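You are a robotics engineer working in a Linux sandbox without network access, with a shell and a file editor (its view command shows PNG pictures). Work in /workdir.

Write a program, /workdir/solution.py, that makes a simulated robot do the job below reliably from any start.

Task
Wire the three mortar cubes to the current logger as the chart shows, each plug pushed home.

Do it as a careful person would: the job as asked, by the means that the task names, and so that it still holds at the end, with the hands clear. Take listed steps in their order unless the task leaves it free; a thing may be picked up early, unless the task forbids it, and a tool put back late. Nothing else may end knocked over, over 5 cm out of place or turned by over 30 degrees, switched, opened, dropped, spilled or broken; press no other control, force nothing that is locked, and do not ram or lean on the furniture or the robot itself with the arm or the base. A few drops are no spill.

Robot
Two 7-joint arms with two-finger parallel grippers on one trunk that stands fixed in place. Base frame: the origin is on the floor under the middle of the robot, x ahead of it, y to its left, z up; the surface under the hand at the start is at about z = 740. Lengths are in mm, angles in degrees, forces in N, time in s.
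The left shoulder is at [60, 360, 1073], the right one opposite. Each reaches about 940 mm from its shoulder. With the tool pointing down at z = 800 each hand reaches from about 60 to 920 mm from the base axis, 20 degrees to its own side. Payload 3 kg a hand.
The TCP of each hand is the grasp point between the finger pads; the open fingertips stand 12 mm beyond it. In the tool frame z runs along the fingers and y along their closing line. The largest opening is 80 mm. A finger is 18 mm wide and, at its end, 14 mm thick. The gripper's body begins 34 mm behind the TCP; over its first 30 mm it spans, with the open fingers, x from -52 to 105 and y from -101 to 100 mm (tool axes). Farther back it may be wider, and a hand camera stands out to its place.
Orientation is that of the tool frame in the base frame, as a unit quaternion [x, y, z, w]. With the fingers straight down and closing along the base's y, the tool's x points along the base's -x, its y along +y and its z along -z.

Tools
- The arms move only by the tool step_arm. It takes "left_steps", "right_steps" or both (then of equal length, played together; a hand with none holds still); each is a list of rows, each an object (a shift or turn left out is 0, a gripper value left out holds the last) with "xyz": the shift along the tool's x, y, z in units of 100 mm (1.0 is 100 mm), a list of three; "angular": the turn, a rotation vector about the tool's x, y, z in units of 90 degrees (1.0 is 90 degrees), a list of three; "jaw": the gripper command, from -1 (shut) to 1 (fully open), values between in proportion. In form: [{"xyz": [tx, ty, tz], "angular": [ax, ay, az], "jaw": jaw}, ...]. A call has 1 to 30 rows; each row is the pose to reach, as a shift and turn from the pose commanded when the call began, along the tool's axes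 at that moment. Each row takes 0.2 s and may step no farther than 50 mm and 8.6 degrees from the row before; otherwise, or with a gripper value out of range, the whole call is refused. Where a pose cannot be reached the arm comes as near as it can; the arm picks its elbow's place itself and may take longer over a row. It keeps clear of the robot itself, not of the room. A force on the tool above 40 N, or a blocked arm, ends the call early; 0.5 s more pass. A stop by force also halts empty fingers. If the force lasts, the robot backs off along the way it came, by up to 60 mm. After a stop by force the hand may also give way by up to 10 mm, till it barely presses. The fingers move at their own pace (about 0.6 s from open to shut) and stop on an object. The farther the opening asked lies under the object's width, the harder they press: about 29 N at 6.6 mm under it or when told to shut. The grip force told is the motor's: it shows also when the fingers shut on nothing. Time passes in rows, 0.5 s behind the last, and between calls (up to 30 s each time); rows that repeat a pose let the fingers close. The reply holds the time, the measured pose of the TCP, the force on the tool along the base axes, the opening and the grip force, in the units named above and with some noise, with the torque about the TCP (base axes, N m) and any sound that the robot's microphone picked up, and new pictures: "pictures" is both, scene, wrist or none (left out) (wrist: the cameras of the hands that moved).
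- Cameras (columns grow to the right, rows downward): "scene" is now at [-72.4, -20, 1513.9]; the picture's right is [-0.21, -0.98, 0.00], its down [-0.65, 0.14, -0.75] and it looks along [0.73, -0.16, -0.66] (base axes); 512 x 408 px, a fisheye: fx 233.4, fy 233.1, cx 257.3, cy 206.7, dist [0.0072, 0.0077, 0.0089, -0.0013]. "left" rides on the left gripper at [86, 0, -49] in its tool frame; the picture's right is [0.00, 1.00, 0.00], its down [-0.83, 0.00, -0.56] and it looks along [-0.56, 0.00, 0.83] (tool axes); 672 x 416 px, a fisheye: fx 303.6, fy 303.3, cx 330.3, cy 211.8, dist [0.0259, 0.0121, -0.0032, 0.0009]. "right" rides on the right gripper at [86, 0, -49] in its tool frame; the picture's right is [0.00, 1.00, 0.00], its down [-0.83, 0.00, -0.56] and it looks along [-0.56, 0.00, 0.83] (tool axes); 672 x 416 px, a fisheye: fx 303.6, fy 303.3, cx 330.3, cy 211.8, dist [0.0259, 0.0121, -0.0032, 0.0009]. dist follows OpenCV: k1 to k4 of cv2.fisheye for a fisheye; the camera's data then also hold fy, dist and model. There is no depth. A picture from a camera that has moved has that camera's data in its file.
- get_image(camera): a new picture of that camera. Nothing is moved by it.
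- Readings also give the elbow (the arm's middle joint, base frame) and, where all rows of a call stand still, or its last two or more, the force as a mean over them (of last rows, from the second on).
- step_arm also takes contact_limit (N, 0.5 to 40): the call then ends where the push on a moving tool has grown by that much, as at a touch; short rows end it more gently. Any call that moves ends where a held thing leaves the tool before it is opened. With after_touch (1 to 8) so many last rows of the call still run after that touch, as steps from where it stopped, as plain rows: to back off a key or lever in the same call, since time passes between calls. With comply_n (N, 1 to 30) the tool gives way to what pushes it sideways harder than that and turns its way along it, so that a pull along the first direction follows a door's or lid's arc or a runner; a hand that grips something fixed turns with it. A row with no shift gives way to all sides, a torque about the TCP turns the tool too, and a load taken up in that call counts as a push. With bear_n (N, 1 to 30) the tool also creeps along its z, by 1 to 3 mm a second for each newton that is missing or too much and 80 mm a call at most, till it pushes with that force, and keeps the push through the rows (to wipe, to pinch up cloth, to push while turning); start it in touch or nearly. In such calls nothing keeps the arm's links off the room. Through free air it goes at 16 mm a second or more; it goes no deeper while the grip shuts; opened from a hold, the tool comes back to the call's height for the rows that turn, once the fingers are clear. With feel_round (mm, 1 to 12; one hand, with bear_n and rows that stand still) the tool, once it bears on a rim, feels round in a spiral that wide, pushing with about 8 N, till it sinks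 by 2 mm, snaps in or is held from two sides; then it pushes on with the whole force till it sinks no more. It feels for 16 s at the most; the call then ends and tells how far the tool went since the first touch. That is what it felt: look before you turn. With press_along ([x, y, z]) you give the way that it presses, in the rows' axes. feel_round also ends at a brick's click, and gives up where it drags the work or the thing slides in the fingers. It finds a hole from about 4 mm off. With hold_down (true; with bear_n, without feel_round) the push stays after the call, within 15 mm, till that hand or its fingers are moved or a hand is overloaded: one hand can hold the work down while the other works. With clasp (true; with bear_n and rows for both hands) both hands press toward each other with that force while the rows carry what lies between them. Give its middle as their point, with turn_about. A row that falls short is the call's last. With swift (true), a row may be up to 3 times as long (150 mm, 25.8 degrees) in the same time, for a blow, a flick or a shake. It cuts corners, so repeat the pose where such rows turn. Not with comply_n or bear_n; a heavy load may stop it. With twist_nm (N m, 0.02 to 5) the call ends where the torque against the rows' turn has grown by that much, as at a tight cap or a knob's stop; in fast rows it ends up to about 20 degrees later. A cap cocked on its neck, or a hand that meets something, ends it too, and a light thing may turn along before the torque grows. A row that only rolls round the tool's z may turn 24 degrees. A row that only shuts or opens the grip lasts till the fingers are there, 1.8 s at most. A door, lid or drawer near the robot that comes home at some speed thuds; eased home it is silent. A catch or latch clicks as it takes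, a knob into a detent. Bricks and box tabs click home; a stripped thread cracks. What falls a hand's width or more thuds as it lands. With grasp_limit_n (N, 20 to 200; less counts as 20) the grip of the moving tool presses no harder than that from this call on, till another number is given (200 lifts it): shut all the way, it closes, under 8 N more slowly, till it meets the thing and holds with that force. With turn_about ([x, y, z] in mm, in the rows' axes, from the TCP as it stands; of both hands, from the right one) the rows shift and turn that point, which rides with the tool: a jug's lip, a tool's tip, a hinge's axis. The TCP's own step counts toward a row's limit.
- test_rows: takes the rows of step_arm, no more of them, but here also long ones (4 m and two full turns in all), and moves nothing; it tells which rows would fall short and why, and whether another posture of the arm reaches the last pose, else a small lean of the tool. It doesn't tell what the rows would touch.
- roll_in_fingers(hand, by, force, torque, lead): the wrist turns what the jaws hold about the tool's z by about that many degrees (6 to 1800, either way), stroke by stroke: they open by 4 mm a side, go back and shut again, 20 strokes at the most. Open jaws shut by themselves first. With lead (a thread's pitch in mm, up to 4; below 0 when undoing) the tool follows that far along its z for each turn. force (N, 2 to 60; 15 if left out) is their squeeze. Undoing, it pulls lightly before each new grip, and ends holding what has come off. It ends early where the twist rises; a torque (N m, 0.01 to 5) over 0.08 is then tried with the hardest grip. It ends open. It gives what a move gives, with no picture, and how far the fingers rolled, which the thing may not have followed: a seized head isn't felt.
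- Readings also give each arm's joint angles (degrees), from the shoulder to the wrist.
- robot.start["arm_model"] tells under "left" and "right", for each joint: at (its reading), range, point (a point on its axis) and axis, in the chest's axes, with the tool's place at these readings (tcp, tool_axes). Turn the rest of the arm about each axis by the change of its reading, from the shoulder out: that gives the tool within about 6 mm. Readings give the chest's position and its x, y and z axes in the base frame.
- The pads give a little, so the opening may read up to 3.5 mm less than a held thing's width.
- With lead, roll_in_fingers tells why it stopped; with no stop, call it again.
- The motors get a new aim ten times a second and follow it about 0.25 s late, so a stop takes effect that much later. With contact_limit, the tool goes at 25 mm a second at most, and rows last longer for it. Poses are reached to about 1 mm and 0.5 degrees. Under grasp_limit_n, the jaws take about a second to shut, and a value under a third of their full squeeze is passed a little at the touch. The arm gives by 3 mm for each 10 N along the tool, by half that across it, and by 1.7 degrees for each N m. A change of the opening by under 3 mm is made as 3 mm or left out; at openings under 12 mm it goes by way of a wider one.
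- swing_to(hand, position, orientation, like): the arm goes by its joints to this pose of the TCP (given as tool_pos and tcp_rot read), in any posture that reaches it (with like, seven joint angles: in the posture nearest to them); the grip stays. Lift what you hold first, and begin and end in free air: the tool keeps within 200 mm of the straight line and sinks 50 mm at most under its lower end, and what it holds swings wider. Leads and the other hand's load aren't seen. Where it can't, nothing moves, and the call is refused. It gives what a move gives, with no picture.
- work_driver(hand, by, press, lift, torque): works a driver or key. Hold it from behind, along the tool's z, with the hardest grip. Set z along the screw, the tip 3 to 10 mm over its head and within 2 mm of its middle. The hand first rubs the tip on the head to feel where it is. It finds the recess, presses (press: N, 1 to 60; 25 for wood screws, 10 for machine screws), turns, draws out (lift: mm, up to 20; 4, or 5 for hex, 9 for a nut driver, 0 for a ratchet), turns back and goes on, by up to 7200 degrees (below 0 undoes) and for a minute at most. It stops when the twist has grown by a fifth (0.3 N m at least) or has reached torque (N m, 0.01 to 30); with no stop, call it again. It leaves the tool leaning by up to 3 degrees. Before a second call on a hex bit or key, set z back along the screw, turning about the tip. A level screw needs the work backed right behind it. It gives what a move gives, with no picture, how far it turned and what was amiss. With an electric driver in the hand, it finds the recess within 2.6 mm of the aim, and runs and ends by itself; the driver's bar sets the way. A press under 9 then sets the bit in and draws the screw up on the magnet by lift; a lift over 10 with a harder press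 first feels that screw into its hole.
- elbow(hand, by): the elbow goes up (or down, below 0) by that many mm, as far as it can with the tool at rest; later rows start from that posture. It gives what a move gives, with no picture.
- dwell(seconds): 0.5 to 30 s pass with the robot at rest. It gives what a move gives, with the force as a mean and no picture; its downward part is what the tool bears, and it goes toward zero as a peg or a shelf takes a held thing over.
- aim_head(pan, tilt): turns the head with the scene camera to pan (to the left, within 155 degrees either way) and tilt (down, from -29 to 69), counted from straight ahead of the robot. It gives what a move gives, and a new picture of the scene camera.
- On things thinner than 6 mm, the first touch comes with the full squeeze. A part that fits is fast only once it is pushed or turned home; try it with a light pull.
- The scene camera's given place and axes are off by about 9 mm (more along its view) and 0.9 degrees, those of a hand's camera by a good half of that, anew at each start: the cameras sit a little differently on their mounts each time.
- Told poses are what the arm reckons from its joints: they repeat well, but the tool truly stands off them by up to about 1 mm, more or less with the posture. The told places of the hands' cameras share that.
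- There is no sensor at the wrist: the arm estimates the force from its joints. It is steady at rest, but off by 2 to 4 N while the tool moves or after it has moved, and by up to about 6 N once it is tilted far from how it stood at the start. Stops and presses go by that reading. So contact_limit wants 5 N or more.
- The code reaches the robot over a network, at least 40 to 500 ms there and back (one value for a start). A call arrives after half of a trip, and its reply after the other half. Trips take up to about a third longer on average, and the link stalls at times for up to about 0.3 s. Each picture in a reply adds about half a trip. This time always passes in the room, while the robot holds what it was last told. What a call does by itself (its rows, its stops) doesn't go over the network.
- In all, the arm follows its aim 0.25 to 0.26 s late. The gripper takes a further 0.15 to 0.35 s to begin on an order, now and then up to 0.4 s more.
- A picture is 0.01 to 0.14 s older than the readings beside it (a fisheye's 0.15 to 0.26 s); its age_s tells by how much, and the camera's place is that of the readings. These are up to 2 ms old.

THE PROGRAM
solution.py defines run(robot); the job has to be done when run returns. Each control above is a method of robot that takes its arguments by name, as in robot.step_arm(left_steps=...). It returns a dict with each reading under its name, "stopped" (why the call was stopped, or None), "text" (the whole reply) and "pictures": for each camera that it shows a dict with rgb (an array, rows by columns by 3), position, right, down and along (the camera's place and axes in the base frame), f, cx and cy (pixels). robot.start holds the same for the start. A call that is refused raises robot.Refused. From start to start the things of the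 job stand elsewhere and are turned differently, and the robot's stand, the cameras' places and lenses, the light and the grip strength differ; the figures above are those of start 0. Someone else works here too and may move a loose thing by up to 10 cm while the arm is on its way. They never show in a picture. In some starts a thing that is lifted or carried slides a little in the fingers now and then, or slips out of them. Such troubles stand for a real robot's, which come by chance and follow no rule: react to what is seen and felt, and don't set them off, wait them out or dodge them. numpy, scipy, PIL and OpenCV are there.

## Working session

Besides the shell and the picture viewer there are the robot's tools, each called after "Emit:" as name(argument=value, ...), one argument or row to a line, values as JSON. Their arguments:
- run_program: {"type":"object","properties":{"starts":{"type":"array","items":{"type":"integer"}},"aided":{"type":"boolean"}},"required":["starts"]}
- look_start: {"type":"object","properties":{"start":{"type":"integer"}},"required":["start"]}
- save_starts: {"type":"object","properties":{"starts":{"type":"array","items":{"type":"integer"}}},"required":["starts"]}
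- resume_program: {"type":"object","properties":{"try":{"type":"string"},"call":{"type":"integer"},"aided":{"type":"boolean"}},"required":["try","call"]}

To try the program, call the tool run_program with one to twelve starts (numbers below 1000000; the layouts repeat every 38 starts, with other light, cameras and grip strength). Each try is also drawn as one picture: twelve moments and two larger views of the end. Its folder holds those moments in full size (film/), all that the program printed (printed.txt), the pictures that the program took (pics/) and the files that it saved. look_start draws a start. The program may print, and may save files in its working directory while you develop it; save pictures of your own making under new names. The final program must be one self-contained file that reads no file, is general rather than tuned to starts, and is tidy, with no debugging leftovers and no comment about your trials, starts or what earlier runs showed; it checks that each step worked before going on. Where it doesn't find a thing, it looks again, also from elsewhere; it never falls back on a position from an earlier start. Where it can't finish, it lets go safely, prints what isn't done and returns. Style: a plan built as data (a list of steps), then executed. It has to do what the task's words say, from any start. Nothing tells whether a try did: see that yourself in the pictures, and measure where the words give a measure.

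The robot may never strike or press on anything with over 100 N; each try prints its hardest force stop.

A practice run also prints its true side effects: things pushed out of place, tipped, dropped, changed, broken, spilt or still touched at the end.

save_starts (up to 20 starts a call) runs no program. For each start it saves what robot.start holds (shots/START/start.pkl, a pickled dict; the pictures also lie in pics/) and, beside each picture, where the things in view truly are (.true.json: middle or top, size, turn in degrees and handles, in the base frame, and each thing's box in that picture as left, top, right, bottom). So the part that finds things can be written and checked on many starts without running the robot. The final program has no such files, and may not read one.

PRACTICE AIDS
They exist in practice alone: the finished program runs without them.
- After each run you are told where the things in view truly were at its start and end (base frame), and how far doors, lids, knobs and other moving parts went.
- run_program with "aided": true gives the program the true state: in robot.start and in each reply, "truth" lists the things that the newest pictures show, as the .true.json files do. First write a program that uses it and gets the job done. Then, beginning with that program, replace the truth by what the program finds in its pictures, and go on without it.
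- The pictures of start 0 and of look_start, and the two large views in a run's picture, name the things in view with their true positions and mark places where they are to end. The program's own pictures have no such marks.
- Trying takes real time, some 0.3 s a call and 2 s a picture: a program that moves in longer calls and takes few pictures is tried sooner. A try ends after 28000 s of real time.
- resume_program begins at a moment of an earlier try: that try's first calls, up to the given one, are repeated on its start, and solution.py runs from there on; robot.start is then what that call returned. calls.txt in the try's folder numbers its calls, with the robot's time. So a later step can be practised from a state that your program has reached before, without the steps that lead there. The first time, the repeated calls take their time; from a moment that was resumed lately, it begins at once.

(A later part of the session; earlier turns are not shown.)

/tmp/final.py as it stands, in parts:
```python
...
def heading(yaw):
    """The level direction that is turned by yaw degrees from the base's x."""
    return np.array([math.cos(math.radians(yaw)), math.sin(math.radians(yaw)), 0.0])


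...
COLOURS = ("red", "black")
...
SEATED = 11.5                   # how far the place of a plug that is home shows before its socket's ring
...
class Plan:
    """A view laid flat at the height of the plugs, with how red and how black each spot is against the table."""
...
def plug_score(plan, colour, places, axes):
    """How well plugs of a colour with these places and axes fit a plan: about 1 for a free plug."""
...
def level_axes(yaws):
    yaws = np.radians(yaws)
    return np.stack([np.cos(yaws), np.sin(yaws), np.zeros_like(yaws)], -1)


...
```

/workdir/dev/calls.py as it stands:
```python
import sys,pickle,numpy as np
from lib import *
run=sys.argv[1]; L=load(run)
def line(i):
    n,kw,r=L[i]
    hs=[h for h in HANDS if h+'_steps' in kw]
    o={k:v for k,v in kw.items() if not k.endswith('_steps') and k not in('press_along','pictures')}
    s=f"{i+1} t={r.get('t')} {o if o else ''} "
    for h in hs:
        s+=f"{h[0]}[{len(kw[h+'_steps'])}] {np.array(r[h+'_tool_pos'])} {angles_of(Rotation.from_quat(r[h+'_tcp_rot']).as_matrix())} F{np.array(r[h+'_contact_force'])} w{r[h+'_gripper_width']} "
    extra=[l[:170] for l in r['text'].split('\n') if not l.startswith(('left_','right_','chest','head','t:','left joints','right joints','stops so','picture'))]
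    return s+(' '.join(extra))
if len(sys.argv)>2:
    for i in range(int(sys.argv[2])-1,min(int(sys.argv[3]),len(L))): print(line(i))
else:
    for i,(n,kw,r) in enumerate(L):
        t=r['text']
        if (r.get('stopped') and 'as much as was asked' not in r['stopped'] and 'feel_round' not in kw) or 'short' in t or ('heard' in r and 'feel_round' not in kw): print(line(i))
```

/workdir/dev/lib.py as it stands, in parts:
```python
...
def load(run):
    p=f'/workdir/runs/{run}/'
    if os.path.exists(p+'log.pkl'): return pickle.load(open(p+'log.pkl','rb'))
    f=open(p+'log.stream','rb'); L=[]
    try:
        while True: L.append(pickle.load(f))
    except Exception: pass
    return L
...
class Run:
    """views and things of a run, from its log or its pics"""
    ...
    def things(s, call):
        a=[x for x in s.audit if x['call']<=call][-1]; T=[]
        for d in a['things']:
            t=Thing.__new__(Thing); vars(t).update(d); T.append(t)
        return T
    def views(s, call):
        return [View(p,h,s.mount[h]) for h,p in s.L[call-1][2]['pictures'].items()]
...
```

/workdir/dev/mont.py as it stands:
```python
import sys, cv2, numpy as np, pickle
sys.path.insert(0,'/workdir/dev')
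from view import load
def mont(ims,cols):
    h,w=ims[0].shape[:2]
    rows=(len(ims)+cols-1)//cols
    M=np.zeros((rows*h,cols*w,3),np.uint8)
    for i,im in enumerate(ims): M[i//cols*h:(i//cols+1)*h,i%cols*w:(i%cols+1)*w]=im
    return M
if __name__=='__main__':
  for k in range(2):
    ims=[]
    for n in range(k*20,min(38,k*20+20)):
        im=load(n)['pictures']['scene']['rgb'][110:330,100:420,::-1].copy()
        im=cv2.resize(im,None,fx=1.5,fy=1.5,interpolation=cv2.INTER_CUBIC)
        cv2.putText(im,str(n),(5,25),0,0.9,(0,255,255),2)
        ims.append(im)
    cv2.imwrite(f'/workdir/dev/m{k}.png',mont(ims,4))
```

View /workdir/runs/031_start194/film.png

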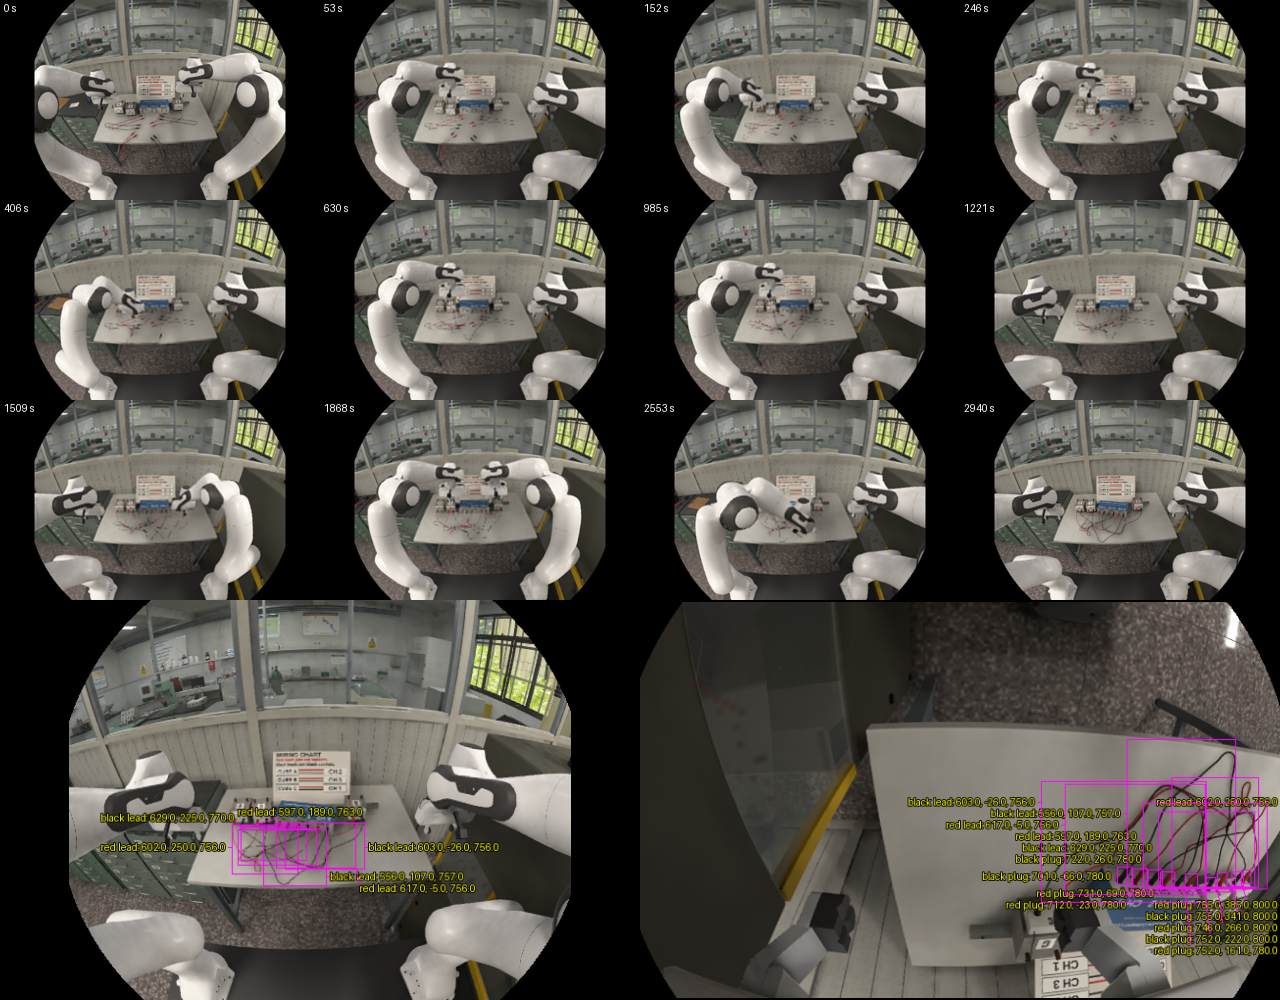

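```bash
cd /workdir/dev; cat sv.py; sed -n '/call 693/,/call 776/p' ../runs/031_start199/notes.txt | cut -c1-190; python3 calls.py 031_start199 706 724 | cut -c1-220;  python3 calls.py 031_start199 824 840 | cut -c1-220; python3 - <<'EOF'
from lib import *
L=load('031_start199')
print([c+1 for c in range(700,len(L)) if L[c][2].get('pictures')])
print([(c+1,L[c][2].get('heard')) for c in range(600,len(L)) if L[c][2].get('heard')])
EOF
```

```text
# show logged views: python3 sv.py RUN COLS ZOOM x0,y0,x1,y1 CALLh ...
from lib import *
run,cols,z=sys.argv[1],int(sys.argv[2]),float(sys.argv[3]); a=sys.argv[4:]
crop=[int(v) for v in a.pop(0).split(',')] if ',' in a[0] else [0,0,672,416]
L=load(run)
ims=[]
for k in a:
    h={'l':'left','r':'right'}.get(k[-1]); i=int(k.rstrip('lr'))-1
    P=L[i][2]['pictures']; im=np.ascontiguousarray(P[h or list(P)[0]]['rgb'][::-1,::-1][crop[1]:crop[3],crop[0]:crop[2]])
    im=cv2.resize(im,None,fx=z,fy=z,interpolation=cv2.INTER_CUBIC); cv2.putText(im,k,(5,16),0,0.55,(255,255,0),1); ims.append(im)
out(mont(ims,cols))
plug red 5 [475.  -67.6] 71 seen True -> the logger 0 t 1740.6 call 693
 inspect 0.91 off [0.3 4.  0. ] -0.5
 choice plug right cost 0.7 trouble 0.57 tilt 10.0 yaw 70 along -4
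 hover 0.52 [-0.6  2.1  0. ] -1.0
 touch 3.1 rise 3.8 opening 22.0 width 9.8
 lined up {0, 2} [-2.7  2.3  0. ] -0.0 w 9.8 F [-0.7  1.6  0. ] side False
 held -3.0 -0.3 call 706
 feel 4 [15.2 -1.4 -0. ] 0.1 None [11.9, -2.4, 0.5] [-0.9  1.7 -1. ] 9.8 : it sank and bears  call 708
  wiggle [-0.1  0.1 -0.2] [2.8 0.7 4.4]
 shove width 0.6 went [ 2.5  0.8 -1. ] of 35 snap False backed True call 714
  latch [ 3.4  1.2 -1.7] [ 2.1 -1.2  0.1] [-2.  -1.3  3. ] snap False stopped in row 5 (right hand): the force on the tool passed its limit at 40 N (the readings are from after the stop); th
  latch [ 8.9  0.3 -0.9] [ 2.4 -3.5 -1.1] [-28.4   0.7   1.5] snap True None
 slid 2.3 home True clean True
plug red 0 [473.6 115.5] -125 seen True -> cube A 0 t 1816.8 call 723
 inspect 0.94 off [-0.4 -0.1  0. ] 0.0
 choice plug left cost 0.51 trouble 0.32 tilt 10.0 yaw -125 along -1
 hover 0.93 [-3.3  0.8  0. ] -0.5
 touch 0.1 rise 3.8 opening 22.0 width 9.8
 lined up {0} [1.6 0.3 0. ] -0.1 w 9.8 F [ 0.  -1.7 -0.8] side False
 held 1.5 -0.9 call 736
 feel 4 [17.4  0.1  0. ] 1.3 snap [5.8, -0.1, 0.4] [-2.2  0.5  1.2] 9.8  it sank and bears a call 738
 slid -3.1 home True clean True
plug red 1 [409.3 140.7] -114 seen True -> the logger 2 t 1885.9 call 745
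 inspect 0.98 off [-0.8 -0.3  0. ] 0.0
 choice plug left cost 0.18 trouble 0.0 tilt 10.0 yaw -114 along -4
 hover 1.0 [-2.1  0.6  0. ] 0.5
 touch 0.0 rise 0.0 opening 22.0 width 10.2
 lined up {2} [ 2.5 -0.3  0. ] -0.0 w 10.2 F [ 0.5 -0.9 -0.5] side False
 held -1.5 0.1 call 758
 feel 4 [17.7 -1.4 -0. ] 0.4 snap [5.7, -0.1, 0.2] [-2.6 -0.7 -1. ] 10.2  it sank and bears a call 760
 slid -2.8 home True clean True
 refound the logger [708.7 -24.6 780. ] -0.2 moved [-2.8  0.7  0. ] looks 1 {1, 2, 3, 4, 5}
  check the logger 2 [0.] 0.82 1 home True call 767
  check the logger 4 [0.3] 0.8 1 home True call 767
  check the logger 0 [12.9] 0.79 1 home True call 767
  check the logger 3 [0.] 0.87 1 home True call 767
  check the logger 5 [0.] 0.91 1 home True call 767
  check the logger 1 [0.] 0.67 1 home True call 767
 refound the logger [709.3 -24.8 780. ] -0.2 moved [ 0.5 -0.2  0. ] looks 1 {1, 2, 3, 4, 5}
  check the logger 2 [-0.3] 0.76 1 home True call 768
  check the logger 4 [-0.] 0.78 1 home True call 768
  check the logger 0 [12.3] 0.79 1 home False call 768
  check the logger 3 [-0.3] 0.84 1 home True call 768
  check the logger 5 [-0.] 0.91 1 home True call 768
  check the logger 1 [-0.] 0.68 1 home True call 768
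 shove width 1.8 went [ 4.3 -1.6 -3.8] of 45 snap False backed True call 776
706 t=1784.7 {'contact_limit': 12.0} r[6] [640.7  90.6 791.5] [-0.   9.8  0.1] F[0.3 1.1 0.3] w9.8 
707 t=1786.5  r[4] [659.2  90.  791. ] [-0.   9.8  0.1] F[-2.4  0.4 -1. ] w9.8 
708 t=1790.7 {'bear_n': 12.0, 'feel_round': 4.0} r[10] [685.3  87.9 790.8] [ 1.8 10.1  0.4] F[-0.9  1.7 -1. ] w9.8 the right tool went since the first touch: [11.9, -2.4, 0.5] stopped in row 10 (right hand): it sank and 
709 t=1791.8  r[3] [685.2  88.  790.6] [ 1.6 10.6  0.5] F[2.8 0.7 4.4] w9.8 
710 t=1792.8  r[2] [685.3  87.9 790.7] [ 1.8 10.2  0.5] F[ 5.9  2.7 -1.7] w9.8 
711 t=1794.8  r[4] [685.2  87.9 790.7] [ 1.7 10.2  0.5] F[-0.6  1.3 -1. ] w21.8 
712 t=1796.2 {'contact_limit': 12.0} r[2] [662.1  88.7 786.5] [ 1.7 10.2  0.5] F[ 0.3 -0.3 -1.2] w21.8 
713 t=1797.8  r[4] [661.9  89.2 786. ] [ 1.7 10.2  0.5] F[ 0.2  0.4 -0.2] w0.6 
714 t=1800.2 {'contact_limit': 22.0} r[22] [664.4  90.  785. ] [2.2 9.8 0.3] F[-2.8 -0.9  0.4] w0.5 stopped in row 9 (right hand): the force on the tool changed by as much as was asked; the commanded pose now lies on the
715 t=1801.7 {'bear_n': 29.0, 'comply_n': 1.0} r[12] [665.3  90.4 784.3] [2.1 8.8 0.1] F[-2.  -1.3  3. ] w0.5 stopped in row 5 (right hand): the force on the tool passed its limit at 40 N (the readings are from after the
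716 t=1804.7 {'bear_n': 29.0, 'comply_n': 1.0} r[12] [670.8  89.5 785.1] [ 2.4  6.5 -1.1] F[-28.4   0.7   1.5] w0.5 heard: snap
717 t=1807.9  r[4] [669.5  89.6 785.5] [ 2.3  6.4 -0.8] F[-0.5 -0.1 -1.3] w21.4 
718 t=1809.0  r[3] [680.3  85.6 833.2] [ 1.8  7.4 -0.9] F[-0.2  0.8 -1. ] w21.5 
719 t=1810.1  r[2] [680.3  85.  904.5] [ 1.8  7.4 -0.9] F[-0.4  1.6 -0.1] w21.5 
720 t=1811.1  r[2] [680.5  85.2 960. ] [ 1.8  7.4 -1. ] F[ 2.1  1.6 -1.5] w21.5 
721 t=1812.8 {'hand': 'right', 'position': [589.0706594934397, -185.05782536495724, 1000.0], 'orientation': [0.0, 0.9876883405951378, 0.0, -0.15643446504023087], 'like': [18.283963986927876, 0.0, 0.0, 120.0, 0.0, 60.0, 1
722 t=1815.3 {'hand': 'left', 'position': [589.0706594934397, 134.94217463504276, 1000.0], 'orientation': [0.0, 0.9876883405951378, 0.0, -0.15643446504023087], 'like': [23.049359344218825, 0.0, 0.0, 120.0, 0.0, 60.0, 23.
723 t=1816.8  l[2] [ 589.3  135.1 1000.2] [  0.2 -17.9   0. ] F[-0.9 -0.2  0.6] w79.8 r[2] [ 589.  -185.1 1000.2] [ -0.1 -17.8  -0.1] F[-1.5  0.2 -0.5] w79.6 
724 t=1819.6 {'hand': 'right', 'position': [390.0, -400.0, 1060.0], 'orientation': [0.0, 1.0, 0.0, 0.0], 'like': [-6.926258986795268, 0.0, 0.0, 120.0, 0.0, 60.0, -6.926258986795261]} 
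824 t=2081.0 {'hand': 'right', 'position': [390.0, -400.0, 1060.0], 'orientation': [0.0, 1.0, 0.0, 0.0], 'like': [-6.926258986795268, 0.0, 0.0, 120.0, 0.0, 60.0, -6.926258986795261]} 
825 t=2083.4 {'hand': 'left', 'position': [651.8017663991034, 91.66968897583622, 970.0], 'orientation': [0.005048646340021823, 0.9961819049130722, -0.00044169932090355686, 0.0871546234895538], 'like': [24.394521591327354
826 t=2084.4  l[2] [651.7  91.6 905.4] [-0.8 10.2  0.1] F[-0.3 -0.2 -0.5] w21.8 
827 t=2088.8 {'contact_limit': 12.0} l[5] [652.1  91.7 830.3] [-0.8 10.1  0.1] F[-0.3  0.3  0.4] w21.8 
828 t=2091.1 {'contact_limit': 12.0} l[3] [651.9  92.  786.5] [-0.9 10.1  0.1] F[-1.1 -0.3  0.7] w21.7 
829 t=2092.9  l[4] [651.9  91.8 786.5] [-0.4 10.1  0.1] F[-0.6 -0.6  0.1] w2.2 
830 t=2096.5 {'contact_limit': 22.0} l[29] [660.9  91.4 784.5] [-0.8  9.4  0.3] F[-11.2   1.1   1.8] w2.2 stopped in row 15 (left hand): the force on the tool changed by as much as was asked; the commanded pose now lies 
831 t=2099.5 {'bear_n': 29.0, 'comply_n': 1.0} l[12] [667.9  92.5 785.4] [-2.3  4.8 -2.7] F[-28.2   0.8   2.7] w2.2 
832 t=2103.0  l[4] [660.5  96.6 784.8] [-2.2  3.8 -2.1] F[-6.8  5.7  2.2] w20.4 
833 t=2104.2  l[3] [671.3  97.3 828.3] [-2.1  5.  -2.3] F[-17.5   5.9  -4.2] w21.4 
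834 t=2105.2  l[2] [675.   95.4 907.3] [-1.8  6.  -2.8] F[-1.2 -0.1 -0.9] w22.1 
835 t=2106.1  l[2] [676.   94.9 961.3] [-1.8  6.  -2.8] F[-0.7  0.4 -1.1] w22.1 
836 t=2108.7 {'hand': 'left', 'position': [390.0, 400.0, 1060.0], 'orientation': [0.0, 1.0, 0.0, 0.0], 'like': [-6.892047141255974, 0.0, 0.0, 120.0, 0.0, 60.0, -6.892047141255974]} 
837 t=2111.9 {'hand': 'right', 'position': [616.0458154922568, -24.626025057203147, 970.0], 'orientation': [0.0, 0.9990482215818577, 0.0, 0.04361938736533599], 'like': [31.083785020834558, 0.0, 0.0, 120.0, 0.0, 60.0, 31.
838 t=2113.8  r[3] [615.9 -25.1 914.9] [-0.1  5.   0.1] F[ 0.6  2.3 -0.7] w79.6 
839 t=2115.9  r[2] [602.  -27.4 914.7] [-0.1  5.   0.1] F[-0.5  1.8 -0.9] w79.6 
840 t=2118.2  r[2] [602.3 -27.4 960. ] [-0.1  5.   0.1] F[ 0.   0.  -0.9] w79.6 
[704, 705, 706, 723, 725, 727, 734, 735, 736, 745, 747, 749, 756, 757, 758, 767, 768, 784, 785, 786, 802, 803, 804, 820, 821, 822, 838, 839, 843, 844, 848, 852]
[(623, 'snap'), (686, 'snap'), (716, 'snap'), (738, 'snap'), (760, 'snap')]
```

```bash
cd /workdir/dev; python3 sv.py 031_start199 2 1.6 130,60,560,330 767 784 822 838 839 844
```

```text
(no output)
```

View /workdir/dev/m0.png

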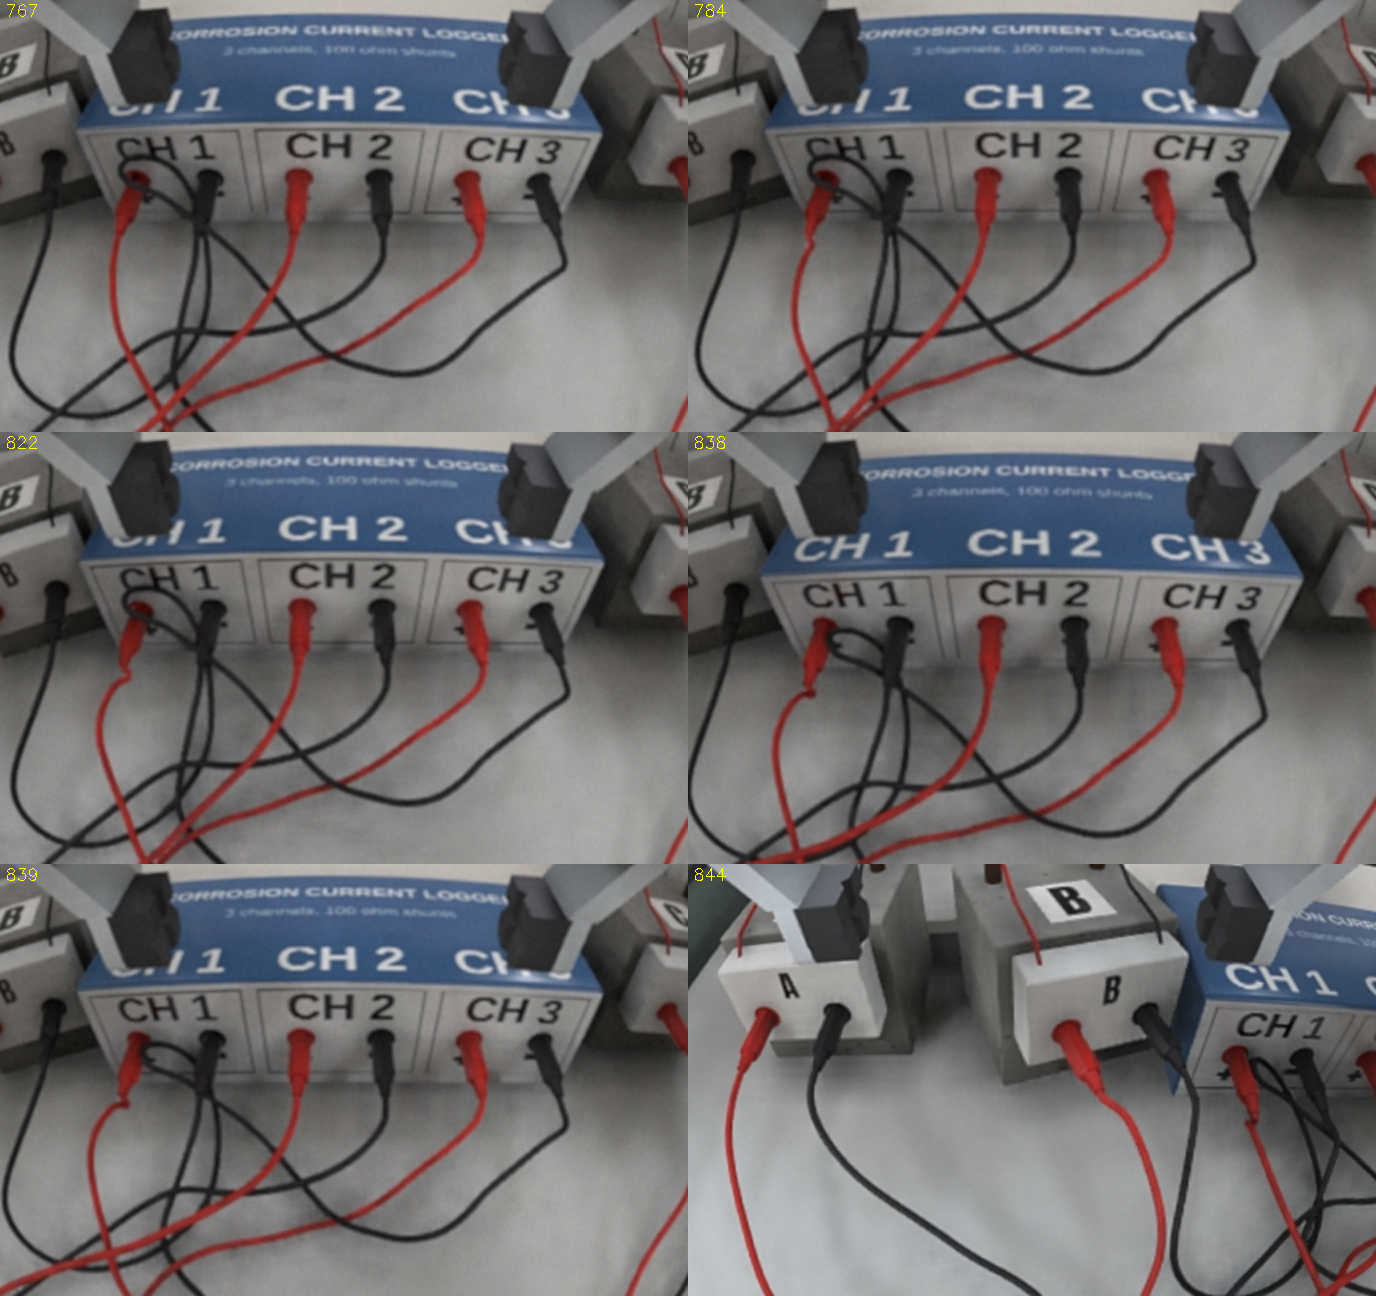

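```bash
cd /workdir/dev; grep -H "  check" ../runs/0{1[6-9],2*,3*}_*/notes.txt | python3 -c "
import sys,re
import numpy as np
outs=[]
for l in sys.stdin:
    m=re.search(r'runs/(\S+)/notes.txt:  check (.*) (\d) \[\s*(\S+?)\s*\] (\S+) (\d+) home (\w+) call (\d+)',l)
    if not m: continue
    if m[7]=='True':
        outs.append(float(m[4]))
        if float(m[4])>3 or float(m[5])<0.3: print(m[1],m[2],m[3],m[4],m[5],m[6],m[8])
print(len(outs),np.percentile(outs,[1,50,90,99]))
"; grep -H "  check" ../runs/0{2[3-7],3*}_*/notes.txt | grep "home False" | grep -v start168 | awk '{print}' | sed 's/.*runs.//' | cut -c1-100 | head -90
```

```text
023_start43 the logger 1 3.7 0.75 1 529
023_start46 the logger 5 3.1 0.93 4 545
024_start24 cube C 1 6.6 0.96 4 482
024_start32 cube A 1 3.2 0.96 4 481
026_start36 the logger 5 3.2 0.86 1 559
031_start199 the logger 0 12.9 0.79 1 767
031_start199 the logger 0 12.3 0.77 1 785
031_start199 the logger 0 12.3 0.72 1 803
031_start199 the logger 0 13. 0.71 1 821
031_start199 cube B 1 3.2 0.49 1 844
840 [-1.4    0.3    1.2    3.161]
023_start41/notes.txt:  check cube C 1 [9.1] -0.42 4 home False call 202
023_start41/notes.txt:  check cube C 1 [9.4] 0.68 1 home False call 226
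023_start43/notes.txt:  check cube A 0 [7.7] 0.77 1 home False call 98
023_start43/notes.txt:  check cube C 0 [8.] 0.68 1 home False call 258
023_start43/notes.txt:  check cube C 1 [0.] 0.63 1 home False call 491
023_start44/notes.txt:  check cube C 1 [0.1] 0.67 1 home False call 173
023_start44/notes.txt:  check cube A 0 [-0.3] 0.71 1 home False call 606
023_start44/notes.txt:  check cube A 1 [2.3] -0.33 4 home False call 830
023_start46/notes.txt:  check cube A 0 [8.8] 0.83 1 home False call 133
023_start46/notes.txt:  check cube A 0 [7.7] 0.78 1 home False call 143
023_start46/notes.txt:  check cube A 0 [8.] 0.77 1 home False call 153
023_start46/notes.txt:  check cube C 1 [0.3] 0.64 1 home False call 451
023_start46/notes.txt:  check the logger 4 [22.] -0.22 4 home False call 545
023_start47/notes.txt:  check cube C 1 [0.4] 0.67 1 home False call 40
023_start47/notes.txt:  check cube B 1 [-0.2] 0.66 1 home False call 247
023_start47/notes.txt:  check the logger 3 [0.6] 0.77 1 home False call 405
023_start47/notes.txt:  check cube C 0 [11.4] 0.84 1 home False call 460
023_start48/notes.txt:  check cube B 1 [0.6] 0.59 1 home False call 59
023_start48/notes.txt:  check the logger 0 [6.3] 0.72 1 home False call 269
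023_start48/notes.txt:  check cube A 1 [8.] 0.69 1 home False call 345
023_start48/notes.txt:  check cube A 0 [2.1] -0.79 4 home False call 516
023_start48/notes.txt:  check cube A 0 [11.4] 0.78 1 home False call 654
023_start54/notes.txt:  check cube C 1 [0.1] 0.66 1 home False call 201
023_start54/notes.txt:  check cube A 1 [7.4] 0.67 1 home False call 319
023_start56/notes.txt:  check the logger 4 [-6.] -0.7 4 home False call 158
023_start58/notes.txt:  check cube B 0 [9.4] 0.81 1 home False call 127
023_start58/notes.txt:  check cube C 0 [16.9] 0.73 1 home False call 308
023_start59/notes.txt:  check cube C 1 [0.4] 0.65 1 home False call 179
023_start59/notes.txt:  check cube A 1 [1.4] -0.45 4 home False call 515
023_start59/notes.txt:  check cube A 1 [1.5] -0.39 4 home False call 561
023_start59/notes.txt:  check the logger 5 [3.7] 0.69 1 home False call 661
024_start22/notes.txt:  check cube C 0 [18.9] 0.71 1 home False call 266
024_start22/notes.txt:  check cube A 1 [0.] 0.65 1 home False call 332
024_start22/notes.txt:  check the logger 2 [14.6] 0.88 1 home False call 442
024_start23/notes.txt:  check the logger 4 [27.5] -0.28 4 home False call 249
024_start23/notes.txt:  check cube A 1 [0.4] 0.69 1 home False call 606
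024_start23/notes.txt:  check cube A 0 [-0.3] -0.79 4 home False call 771
024_start23/notes.txt:  check cube A 0 [9.1] 0.71 1 home False call 797
024_start24/notes.txt:  check cube C 1 [0.3] 0.7 1 home False call 87
024_start24/notes.txt:  check cube B 0 [8.] 0.75 1 home False call 290
024_start24/notes.txt:  check cube A 1 [0.9] 0.73 1 home False call 382
024_start24/notes.txt:  check cube C 0 [3.4] -0.74 4 home False call 482
024_start24/notes.txt:  check cube C 1 [1.2] 0.75 1 home False call 483
024_start24/notes.txt:  check cube C 1 [0.9] 0.75 1 home False call 493
024_start24/notes.txt:  check the logger 5 [0.8] -0.71 4 home False call 670
024_start25/notes.txt:  check cube C 1 [9.9] -0.46 4 home False call 161
024_start25/notes.txt:  check cube C 1 [0.3] 0.54 1 home False call 188
024_start25/notes.txt:  check cube A 1 [-0.6] 0.57 1 home False call 388
024_start25/notes.txt:  check cube A 0 [9.4] 0.83 1 home False call 506
024_start26/notes.txt:  check cube A 1 [8.3] 0.66 1 home False call 448
024_start26/notes.txt:  check cube C 0 [24.6] 0.24 4 home False call 563
024_start27/notes.txt:  check cube B 0 [18.1] 0.64 1 home False call 161
024_start27/notes.txt:  check cube A 1 [0.5] -0.42 4 home False call 339
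024_start27/notes.txt:  check cube A 1 [7.7] 0.68 1 home False call 364
024_start27/notes.txt:  check cube A 0 [8.9] 0.75 1 home False call 474
024_start28/notes.txt:  check cube B 1 [-0.3] 0.68 1 home False call 82
024_start28/notes.txt:  check the logger 5 [1.7] 0.9 1 home False call 124
024_start28/notes.txt:  check cube A 1 [8.] 0.65 1 home False call 342
024_start28/notes.txt:  check the logger 3 [-0.1] -0.43 4 home False call 400
024_start29/notes.txt:  check the logger 3 [8.3] 0.77 1 home False call 231
024_start31/notes.txt:  check cube A 0 [7.] 0.72 1 home False call 66
024_start31/notes.txt:  check cube C 1 [13.4] -0.31 4 home False call 195
024_start32/notes.txt:  check cube C 1 [8.3] 0.66 1 home False call 168
024_start32/notes.txt:  check cube A 0 [-4.4] -0.73 4 home False call 447
024_start32/notes.txt:  check cube A 0 [-5.3] -0.72 4 home False call 481
024_start32/notes.txt:  check cube A 0 [13.4] 0.73 1 home False call 513
024_start33/notes.txt:  check cube C 1 [11.4] 0.6 1 home False call 177
024_start33/notes.txt:  check cube C 1 [8.9] 0.64 1 home False call 188
024_start33/notes.txt:  check cube A 1 [15.7] 0.99 2 home False call 250
024_start33/notes.txt:  check cube A 0 [0.7] -0.61 4 home False call 376
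024_start33/notes.txt:  check cube A 0 [6.3] 0.75 1 home False call 408
025_start25/notes.txt:  check cube C 1 [0.1] 0.58 1 home False call 67
026_start34/notes.txt:  check cube B 0 [8.] 0.78 1 home False call 194
026_start34/notes.txt:  check cube A 0 [8.9] 0.79 1 home False call 596
026_start35/notes.txt:  check cube C 1 [-0.5] 0.66 1 home False call 141
026_start35/notes.txt:  check the logger 4 [6.3] 0.69 1 home False call 180
026_start35/notes.txt:  check cube C 0 [18.9] 0.69 1 home False call 299
026_start35/notes.txt:  check cube A 1 [7.7] 0.63 1 home False call 355
026_start36/notes.txt:  check the logger 0 [7.4] 0.76 1 home False call 559
026_start37/notes.txt:  check cube B 0 [7.7] 0.74 1 home False call 54
026_start37/notes.txt:  check cube B 1 [9.2] -0.47 4 home False call 209
026_start37/notes.txt:  check the logger 0 [2.9] 0.7 1 home False call 504
026_start38/notes.txt:  check cube A 1 [-0.3] 0.64 1 home False call 346
026_start40/notes.txt:  check cube C 1 [-0.1] 0.62 1 home False call 44
026_start40/notes.txt:  check the logger 4 [6.6] 0.74 1 home False call 193
026_start40/notes.txt:  check cube B 0 [7.7] 0.72 1 home False call 250
026_start40/notes.txt:  check cube A 1 [12.4] -0.54 4 home False call 619
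026_start40/notes.txt:  check cube A 0 [8.6] 0.79 1 home False call 742
026_start40/notes.txt:  check the logger 2 [13.7] 0.7 1 home False call 825
026_start42/notes.txt:  check cube A 0 [0.3] 0.71 1 home False call 35
```

```bash
cd /workdir; cat src/c_sockets.py | sed -n 95,268p
```

```text
    """The sightings of each pair of sockets, from left to right, with the nearest sighting first."""
    pairs = [pair for view in views for pair in ring_pairs(view.rings)]
    groups = []
    for pair in sorted(pairs, key=lambda p: np.linalg.norm(p["places"][0] - p["rings"][0]["view"].position)):
        near = [g for g in groups if (np.abs((g[0]["places"] - pair["places"]).mean(0)) < (45, 35, 30)).all()]
        if near:
            near[0].append(pair)
        else:
            groups.append([pair])
    return sorted(groups, key=lambda group: -group[0]["places"][0, 1])


def adjust(tracks, places, mounts, height_spread):
    """Fits the rings' places and both cameras' seats to all sightings; each view may be off a little."""
    views = list({id(ring["view"]): ring["view"] for track in tracks for ring in track}.values())
    seen = [[(i, ring["pixel"]) for i, track in enumerate(tracks) for ring in track if ring["view"] is view]
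            for view in views]
    seen = [(np.array([i for i, _ in some]), np.array([pixel for _, pixel in some])) for some in seen]
    seat_spread = np.array([4.0] * 3 + [0.007] * 3)
    view_spread = np.array([0.25] * 3 + [0.0006] * 3)
    size = 3 * len(tracks)

    def misfit(x):
        points, seats, slips = x[:size].reshape(-1, 3), x[size:size + 12].reshape(2, 6), x[size + 12:].reshape(-1, 6)
        errors = []
        for view, (numbers, pixels), slip in zip(views, seen, slips):
            view.seat(seats[HANDS.index(view.hand)] * seat_spread + slip * view_spread)
            error = (view.project(points[numbers]) - pixels) / 0.2
            errors.append((error / (1 + np.sum(error ** 2, 1, keepdims=True) / 9) ** 0.25).ravel())
        return np.concatenate(errors + [x[size:], (points[:, 2] - places[:, 2]) / height_spread])

    start = np.concatenate([np.ravel(places)] + [mounts[hand] / seat_spread for hand in HANDS]
                           + [np.zeros(6 * len(views))])
    x = optimize.least_squares(misfit, start, max_nfev=25, ftol=1e-4).x
    misfit(x)
    return x[:size].reshape(-1, 3), dict(zip(HANDS, x[size:size + 12].reshape(2, 6) * seat_spread))


def fit_label(view, place, yaws, reach, cell, others=()):
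    """The best fit of a cube's square label near a place and away from others: its quality, middle and yaw."""
    span = np.arange(-LABEL_HALF - 5, LABEL_HALF + 5.1, cell)
    radius = np.maximum(*np.abs(np.meshgrid(span, span))).astype(np.float32)
    template, border = np.tanh(LABEL_HALF - radius), (radius > LABEL_HALF - 4.5).astype(np.float32)
    size, half, fits = len(span) + 2 * int(reach / cell), len(span) // 2, []
    for yaw in yaws:
        ahead, left = cell * heading(yaw), cell * heading(yaw + 90)
        points = grid(place - (size // 2) * (ahead + left), ahead, left, size, size)
        colours, seen = view.sample(points)
        score = cv2.matchTemplate(np.ascontiguousarray(colours[..., 1]), template, cv2.TM_CCOEFF_NORMED, mask=border)
        for other in others:
            seen &= np.linalg.norm(points - other, axis=-1) > 55
        score = np.nan_to_num(score, posinf=0.0) * seen[half:-half, half:-half]
        row, column = np.unravel_index(np.argmax(score), score.shape)
        fits.append((float(score[row, column]), points[row + half, column + half], yaw))
    return max(fits, key=lambda fit: fit[0])


class Thing:
    """A cube or the logger, known by its row of sockets: red, black, red and so on from the left."""

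    def __init__(self, places):
        self.middle = places.mean(0)
        self.yaw = yaw_of(places[0] - places[-1]) - 90
        self.first_middle, self.first_yaw = self.middle, self.yaw
        self.offsets = (places - self.middle) @ heading(self.yaw + 90)
        self.plugged = [False] * len(places)
        self.is_logger = len(places) > 2
        self.name = "the logger" if self.is_logger else "a cube"
        self.channels = ()          # the names of the logger's pairs of sockets
        self.backed = False         # whether it has been pushed against the rail

    def point(self, depth, left, up=0.0):
        return self.middle + depth * heading(self.yaw) + left * heading(self.yaw + 90) + up * UP

    def socket(self, index):
        return self.point(0.0, self.offsets[index])

    def socket_name(self, index):
        return f"channel {self.channels[index // 2]} of the logger" if self.is_logger else self.name

    def blocks(self):
        """The room that the thing and its plugs take: (near, far, right, left, top) about its face."""
        cube = [(0, 25, -41, 41, 95), (25, 125, -50, 50, 100), (60, 100, -36, 36, 130)]
        body = [(0, 120, -144, 144, 80)] if self.is_logger else cube
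        top = self.middle[2] - TABLE_Z + PLUG_RADIUS
        return body + [(-45, 0, left - 6, left + 6, top) for left, used in zip(self.offsets, self.plugged) if used]

    def hulls(self):
        """The corners of what hides the table from a camera."""
        return [np.array([self.point(a, b, TABLE_Z + c - self.middle[2]) for a in (near - 2, far + 300 * (near >= 0))
                          for b in (right - 1, left + 1) for c in (0 if near >= 0 else top - 12, top)])
                for near, far, right, left, top in self.blocks()]

    def gap(self, points):
        """How far points, or the nearest of them, stay from the thing."""
        depth, side = (points - self.middle) @ heading(self.yaw), (points - self.middle) @ heading(self.yaw + 90)
        return min(np.max([near - depth, depth - far, right - side, side - left, points[..., 2] - TABLE_Z - top], 0).min()
                   for near, far, right, left, top in self.blocks())

    def ring_shows(self, views, index):
        return any(np.linalg.norm(view.project(self.socket(index)) - ring["pixel"]) < 6 for view in views for ring in view.rings)

    def shows(self, views):
        """Whether the views show most of the free sockets, or a cube's label, where they are thought to be."""
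        if 2 * sum(self.ring_shows(views, i) for i in self.free()) >= max(len(self.free()), 1):
            return True
        return not self.is_logger and any(fit_label(view, self.point(*LABEL), [self.yaw], 4, 1.0)[0] > 0.64 for view in views)

    def locate(self, views, others, reach, plugs=()):
        """Finds the thing again by its free sockets and by the plugs in it, within reach of where it was.

        Gives the sockets that were seen."""
        taken = [other.socket(i) for other in others for i in range(len(other.offsets))]
        spots = [(plug["socket"], (plug["colour"] == "red", True), 1e-6) for plug in plugs]
        for view in views:
            for ring in view.rings:
                spot = view.meet(ring["pixel"], self.middle, UP)
                ratio = np.linalg.norm(spot - view.position) / np.linalg.norm(ring["place"] - view.position)
                if abs(ratio - 1) < 0.14 and all(np.linalg.norm(view.project(p) - ring["pixel"]) > 6 for p in taken):
                    spots.append((spot, (ring["red"], False), np.linalg.norm(spot - view.position) ** -2))
        kinds = [(i % 2 == 0, used) for i, used in enumerate(self.plugged)]
        best, least = [], 0.0
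        for (anchor, kind, _), i, turn in itertools.product(spots, range(len(kinds)), np.arange(-36, 37, 2.0)):
            across = heading(self.yaw + turn + 90)
            middle = anchor - self.offsets[i] * across
            moved = np.linalg.norm(middle - self.middle)
            if kind == kinds[i] and moved < reach:
                hits = [(j, spot, weight) for j in range(len(kinds)) for spot, other, weight in spots
                        if other == kinds[j] and np.linalg.norm(spot - middle - self.offsets[j] * across) < 5.0]
                cost = moved / 150 + abs(turn) / 90 - len({hit[0] for hit in hits})
                if cost < least:
                    best, least = hits, cost
        if best:
            numbers, places, weights = (np.array(column) for column in zip(*best))
            centre, offset = np.average(places, 0, weights), np.average(self.offsets[numbers], 0, weights)
            if len(set(numbers)) > 1:
                self.yaw = yaw_of((weights * (self.offsets[numbers] - offset)) @ (places - centre)) - 90
            self.middle = centre - offset * heading(self.yaw + 90)
        return {hit[0] for hit in best}

    def square_up(self, view, others, anchor=None):
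        """Takes a cube's turn from the label on its top, about the socket that was seen; gives whether it showed.

        The label alone looks the same after a quarter turn, so the plugs tell which way the cube faces."""
        def settle(yaw):
            self.yaw = yaw
            self.middle = self.middle + pivot - self.point(depth, left, up)
            return sum(plug_at(view, self, i)[0] for i, used in enumerate(self.plugged) if used) - abs(yaw) / 200

        labels = [other.point(*LABEL) for other in others if not other.is_logger]
        reach = 100 if anchor is None else 40
        _, place, yaw = fit_label(view, self.point(*LABEL), self.yaw + np.arange(-42, 43, 7.0), reach, 46 / 30, labels)
        quality, place, yaw = fit_label(view, place, yaw + np.arange(-6, 7.0), 3, 0.5)
        pivot, (depth, left, up) = place, LABEL
        if anchor is not None:
            pivot, depth, left, up = self.socket(anchor), 0.0, self.offsets[anchor], 0.0
            quality *= abs(np.linalg.norm(place - pivot) - np.linalg.norm(self.point(*LABEL) - pivot)) < 4
            yaw = yaw_of(place - pivot) + math.degrees(math.atan2(left, LABEL[0]))
        note("  label", self.name, round(quality, 2), round(yaw, 1), "was", round(self.yaw, 1))
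        if quality > 0.62:
            quarters = [yaw + turn for turn in (-90, 90) if anchor is None and abs(yaw + turn) < 65]
            settle(max([yaw] + quarters, key=settle))
        return quality > 0.62

    def free(self):
        return {i for i, used in enumerate(self.plugged) if not used}

    def askew(self):
        """By how much the thing is turned from midway between how it first stood and square to the rail."""
        return self.yaw - self.first_yaw / 2

    def in_place(self):
        """Whether the leads have not drawn the thing out of its place or turned it askew."""
        return self.middle[0] > self.first_middle[0] - 30 and abs(self.askew()) < 18
```

```bash
cd /workdir/dev; cat > t59.py <<'EOF'
from lib import *
import re
def at(view, thing, index, outs, merge=False):
    socket, colour = thing.socket(index), COLOURS[index % 2]
    plan = Plan(view, socket[:2] - (110, 80), socket[:2] + (40, 80), cell=0.7, z=socket[2])
    if merge: plan.mask[colour]=np.maximum(*plan.mask.values())
    poses = [(socket - (SEATED + out) * heading(yaw) + aside * heading(yaw + 90), yaw)
             for out, aside, yaw in itertools.product(outs, range(-4, 5), thing.yaw + np.arange(-10, 11, 5))]
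    places, yaws = (np.array(column) for column in zip(*poses))
    s=plug_score(plan, colour, places, level_axes(yaws)); k=np.argmax(s)
    return round(float(s[k]),2), round(float((socket - places[k]) @ heading(thing.yaw) - SEATED),1)
for run in ['031_start199','026_start34','026_start35','026_start40','026_start37','024_start24']:
    R=Run(run); last=None
    for l in open(f'/workdir/runs/{run}/notes.txt'):
        m=re.match(r' refound (.*) \[(.*)\] (\S+) moved',l)
        if m: last=(m[1],np.array(m[2].split(),float),float(m[3]))
        m=re.match(r'  check (.*) (\d) \[\s*(\S+?)\s*\] (\S+) (\d+) home (\w+) call (\d+)',l)
        if m and float(m[3])>4 and float(m[4])>0.3 and m[5]=='1':
            c=int(m[7]); T=[t for t in R.things(c) if t.name==m[1]][0]; T.middle,T.yaw=last[1:]
            v=R.views(c)[0]; i=int(m[2])
            print(run,c,m[1],i,m[3],m[4],m[6],'seated',at(v,T,i,range(-2,3)),'merged',at(v,T,i,range(-4,22),True),'merged seated',at(v,T,i,range(-2,3),True))
EOF
python3 t59.py
```

```text
031_start199 767 the logger 0 12.9 0.79 True seated (0.52, 1.0) merged (0.63, 14.0) merged seated (0.5, 1.0)
031_start199 768 the logger 0 12.3 0.79 False seated (0.63, 1.0) merged (0.66, 13.0) merged seated (0.6, 1.0)
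031_start199 785 the logger 0 12.3 0.77 True seated (0.62, 1.0) merged (0.68, 12.0) merged seated (0.58, 1.0)
031_start199 786 the logger 0 13. 0.76 False seated (0.62, 1.0) merged (0.66, 13.9) merged seated (0.59, 1.0)
031_start199 803 the logger 0 12.3 0.72 True seated (0.68, 1.0) merged (0.64, 1.0) merged seated (0.64, 1.0)
031_start199 804 the logger 0 12.6 0.7 False seated (0.58, 1.0) merged (0.58, 13.1) merged seated (0.56, 1.0)
031_start199 821 the logger 0 13. 0.71 True seated (0.61, 2.0) merged (0.62, 13.9) merged seated (0.58, 1.0)
031_start199 822 the logger 0 13.9 0.67 False seated (0.54, 1.0) merged (0.59, 14.9) merged seated (0.53, 1.0)
026_start34 194 cube B 0 8. 0.78 False seated (0.53, 0.0) merged (0.73, 8.0) merged seated (0.5, 0.0)
026_start34 596 cube A 0 8.9 0.79 False seated (0.47, 1.0) merged (0.71, 9.0) merged seated (0.45, 1.0)
026_start35 180 the logger 4 6.3 0.69 False seated (0.51, 1.0) merged (0.68, 6.0) merged seated (0.51, 1.0)
026_start35 299 cube C 0 18.9 0.69 False seated (0.14, 1.1) merged (0.65, 19.0) merged seated (0.18, 1.1)
026_start35 355 cube A 1 7.7 0.63 False seated (0.62, 0.2) merged (0.62, 8.0) merged seated (0.62, 0.2)
026_start40 193 the logger 4 6.6 0.74 False seated (0.54, 0.0) merged (0.68, 7.0) merged seated (0.53, 1.0)
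026_start40 250 cube B 0 7.7 0.72 False seated (0.5, 0.2) merged (0.67, 8.0) merged seated (0.46, 0.0)
026_start40 742 cube A 0 8.6 0.79 False seated (0.43, 1.0) merged (0.77, 9.0) merged seated (0.41, 1.0)
026_start40 825 the logger 2 13.7 0.7 False seated (0.3, 0.2) merged (0.68, 14.0) merged seated (0.32, 0.2)
026_start37 54 cube B 0 7.7 0.74 False seated (0.51, 0.0) merged (0.71, 8.0) merged seated (0.49, 0.0)
024_start24 290 cube B 0 8. 0.75 False seated (0.44, 0.0) merged (0.74, 8.0) merged seated (0.43, 1.0)
```

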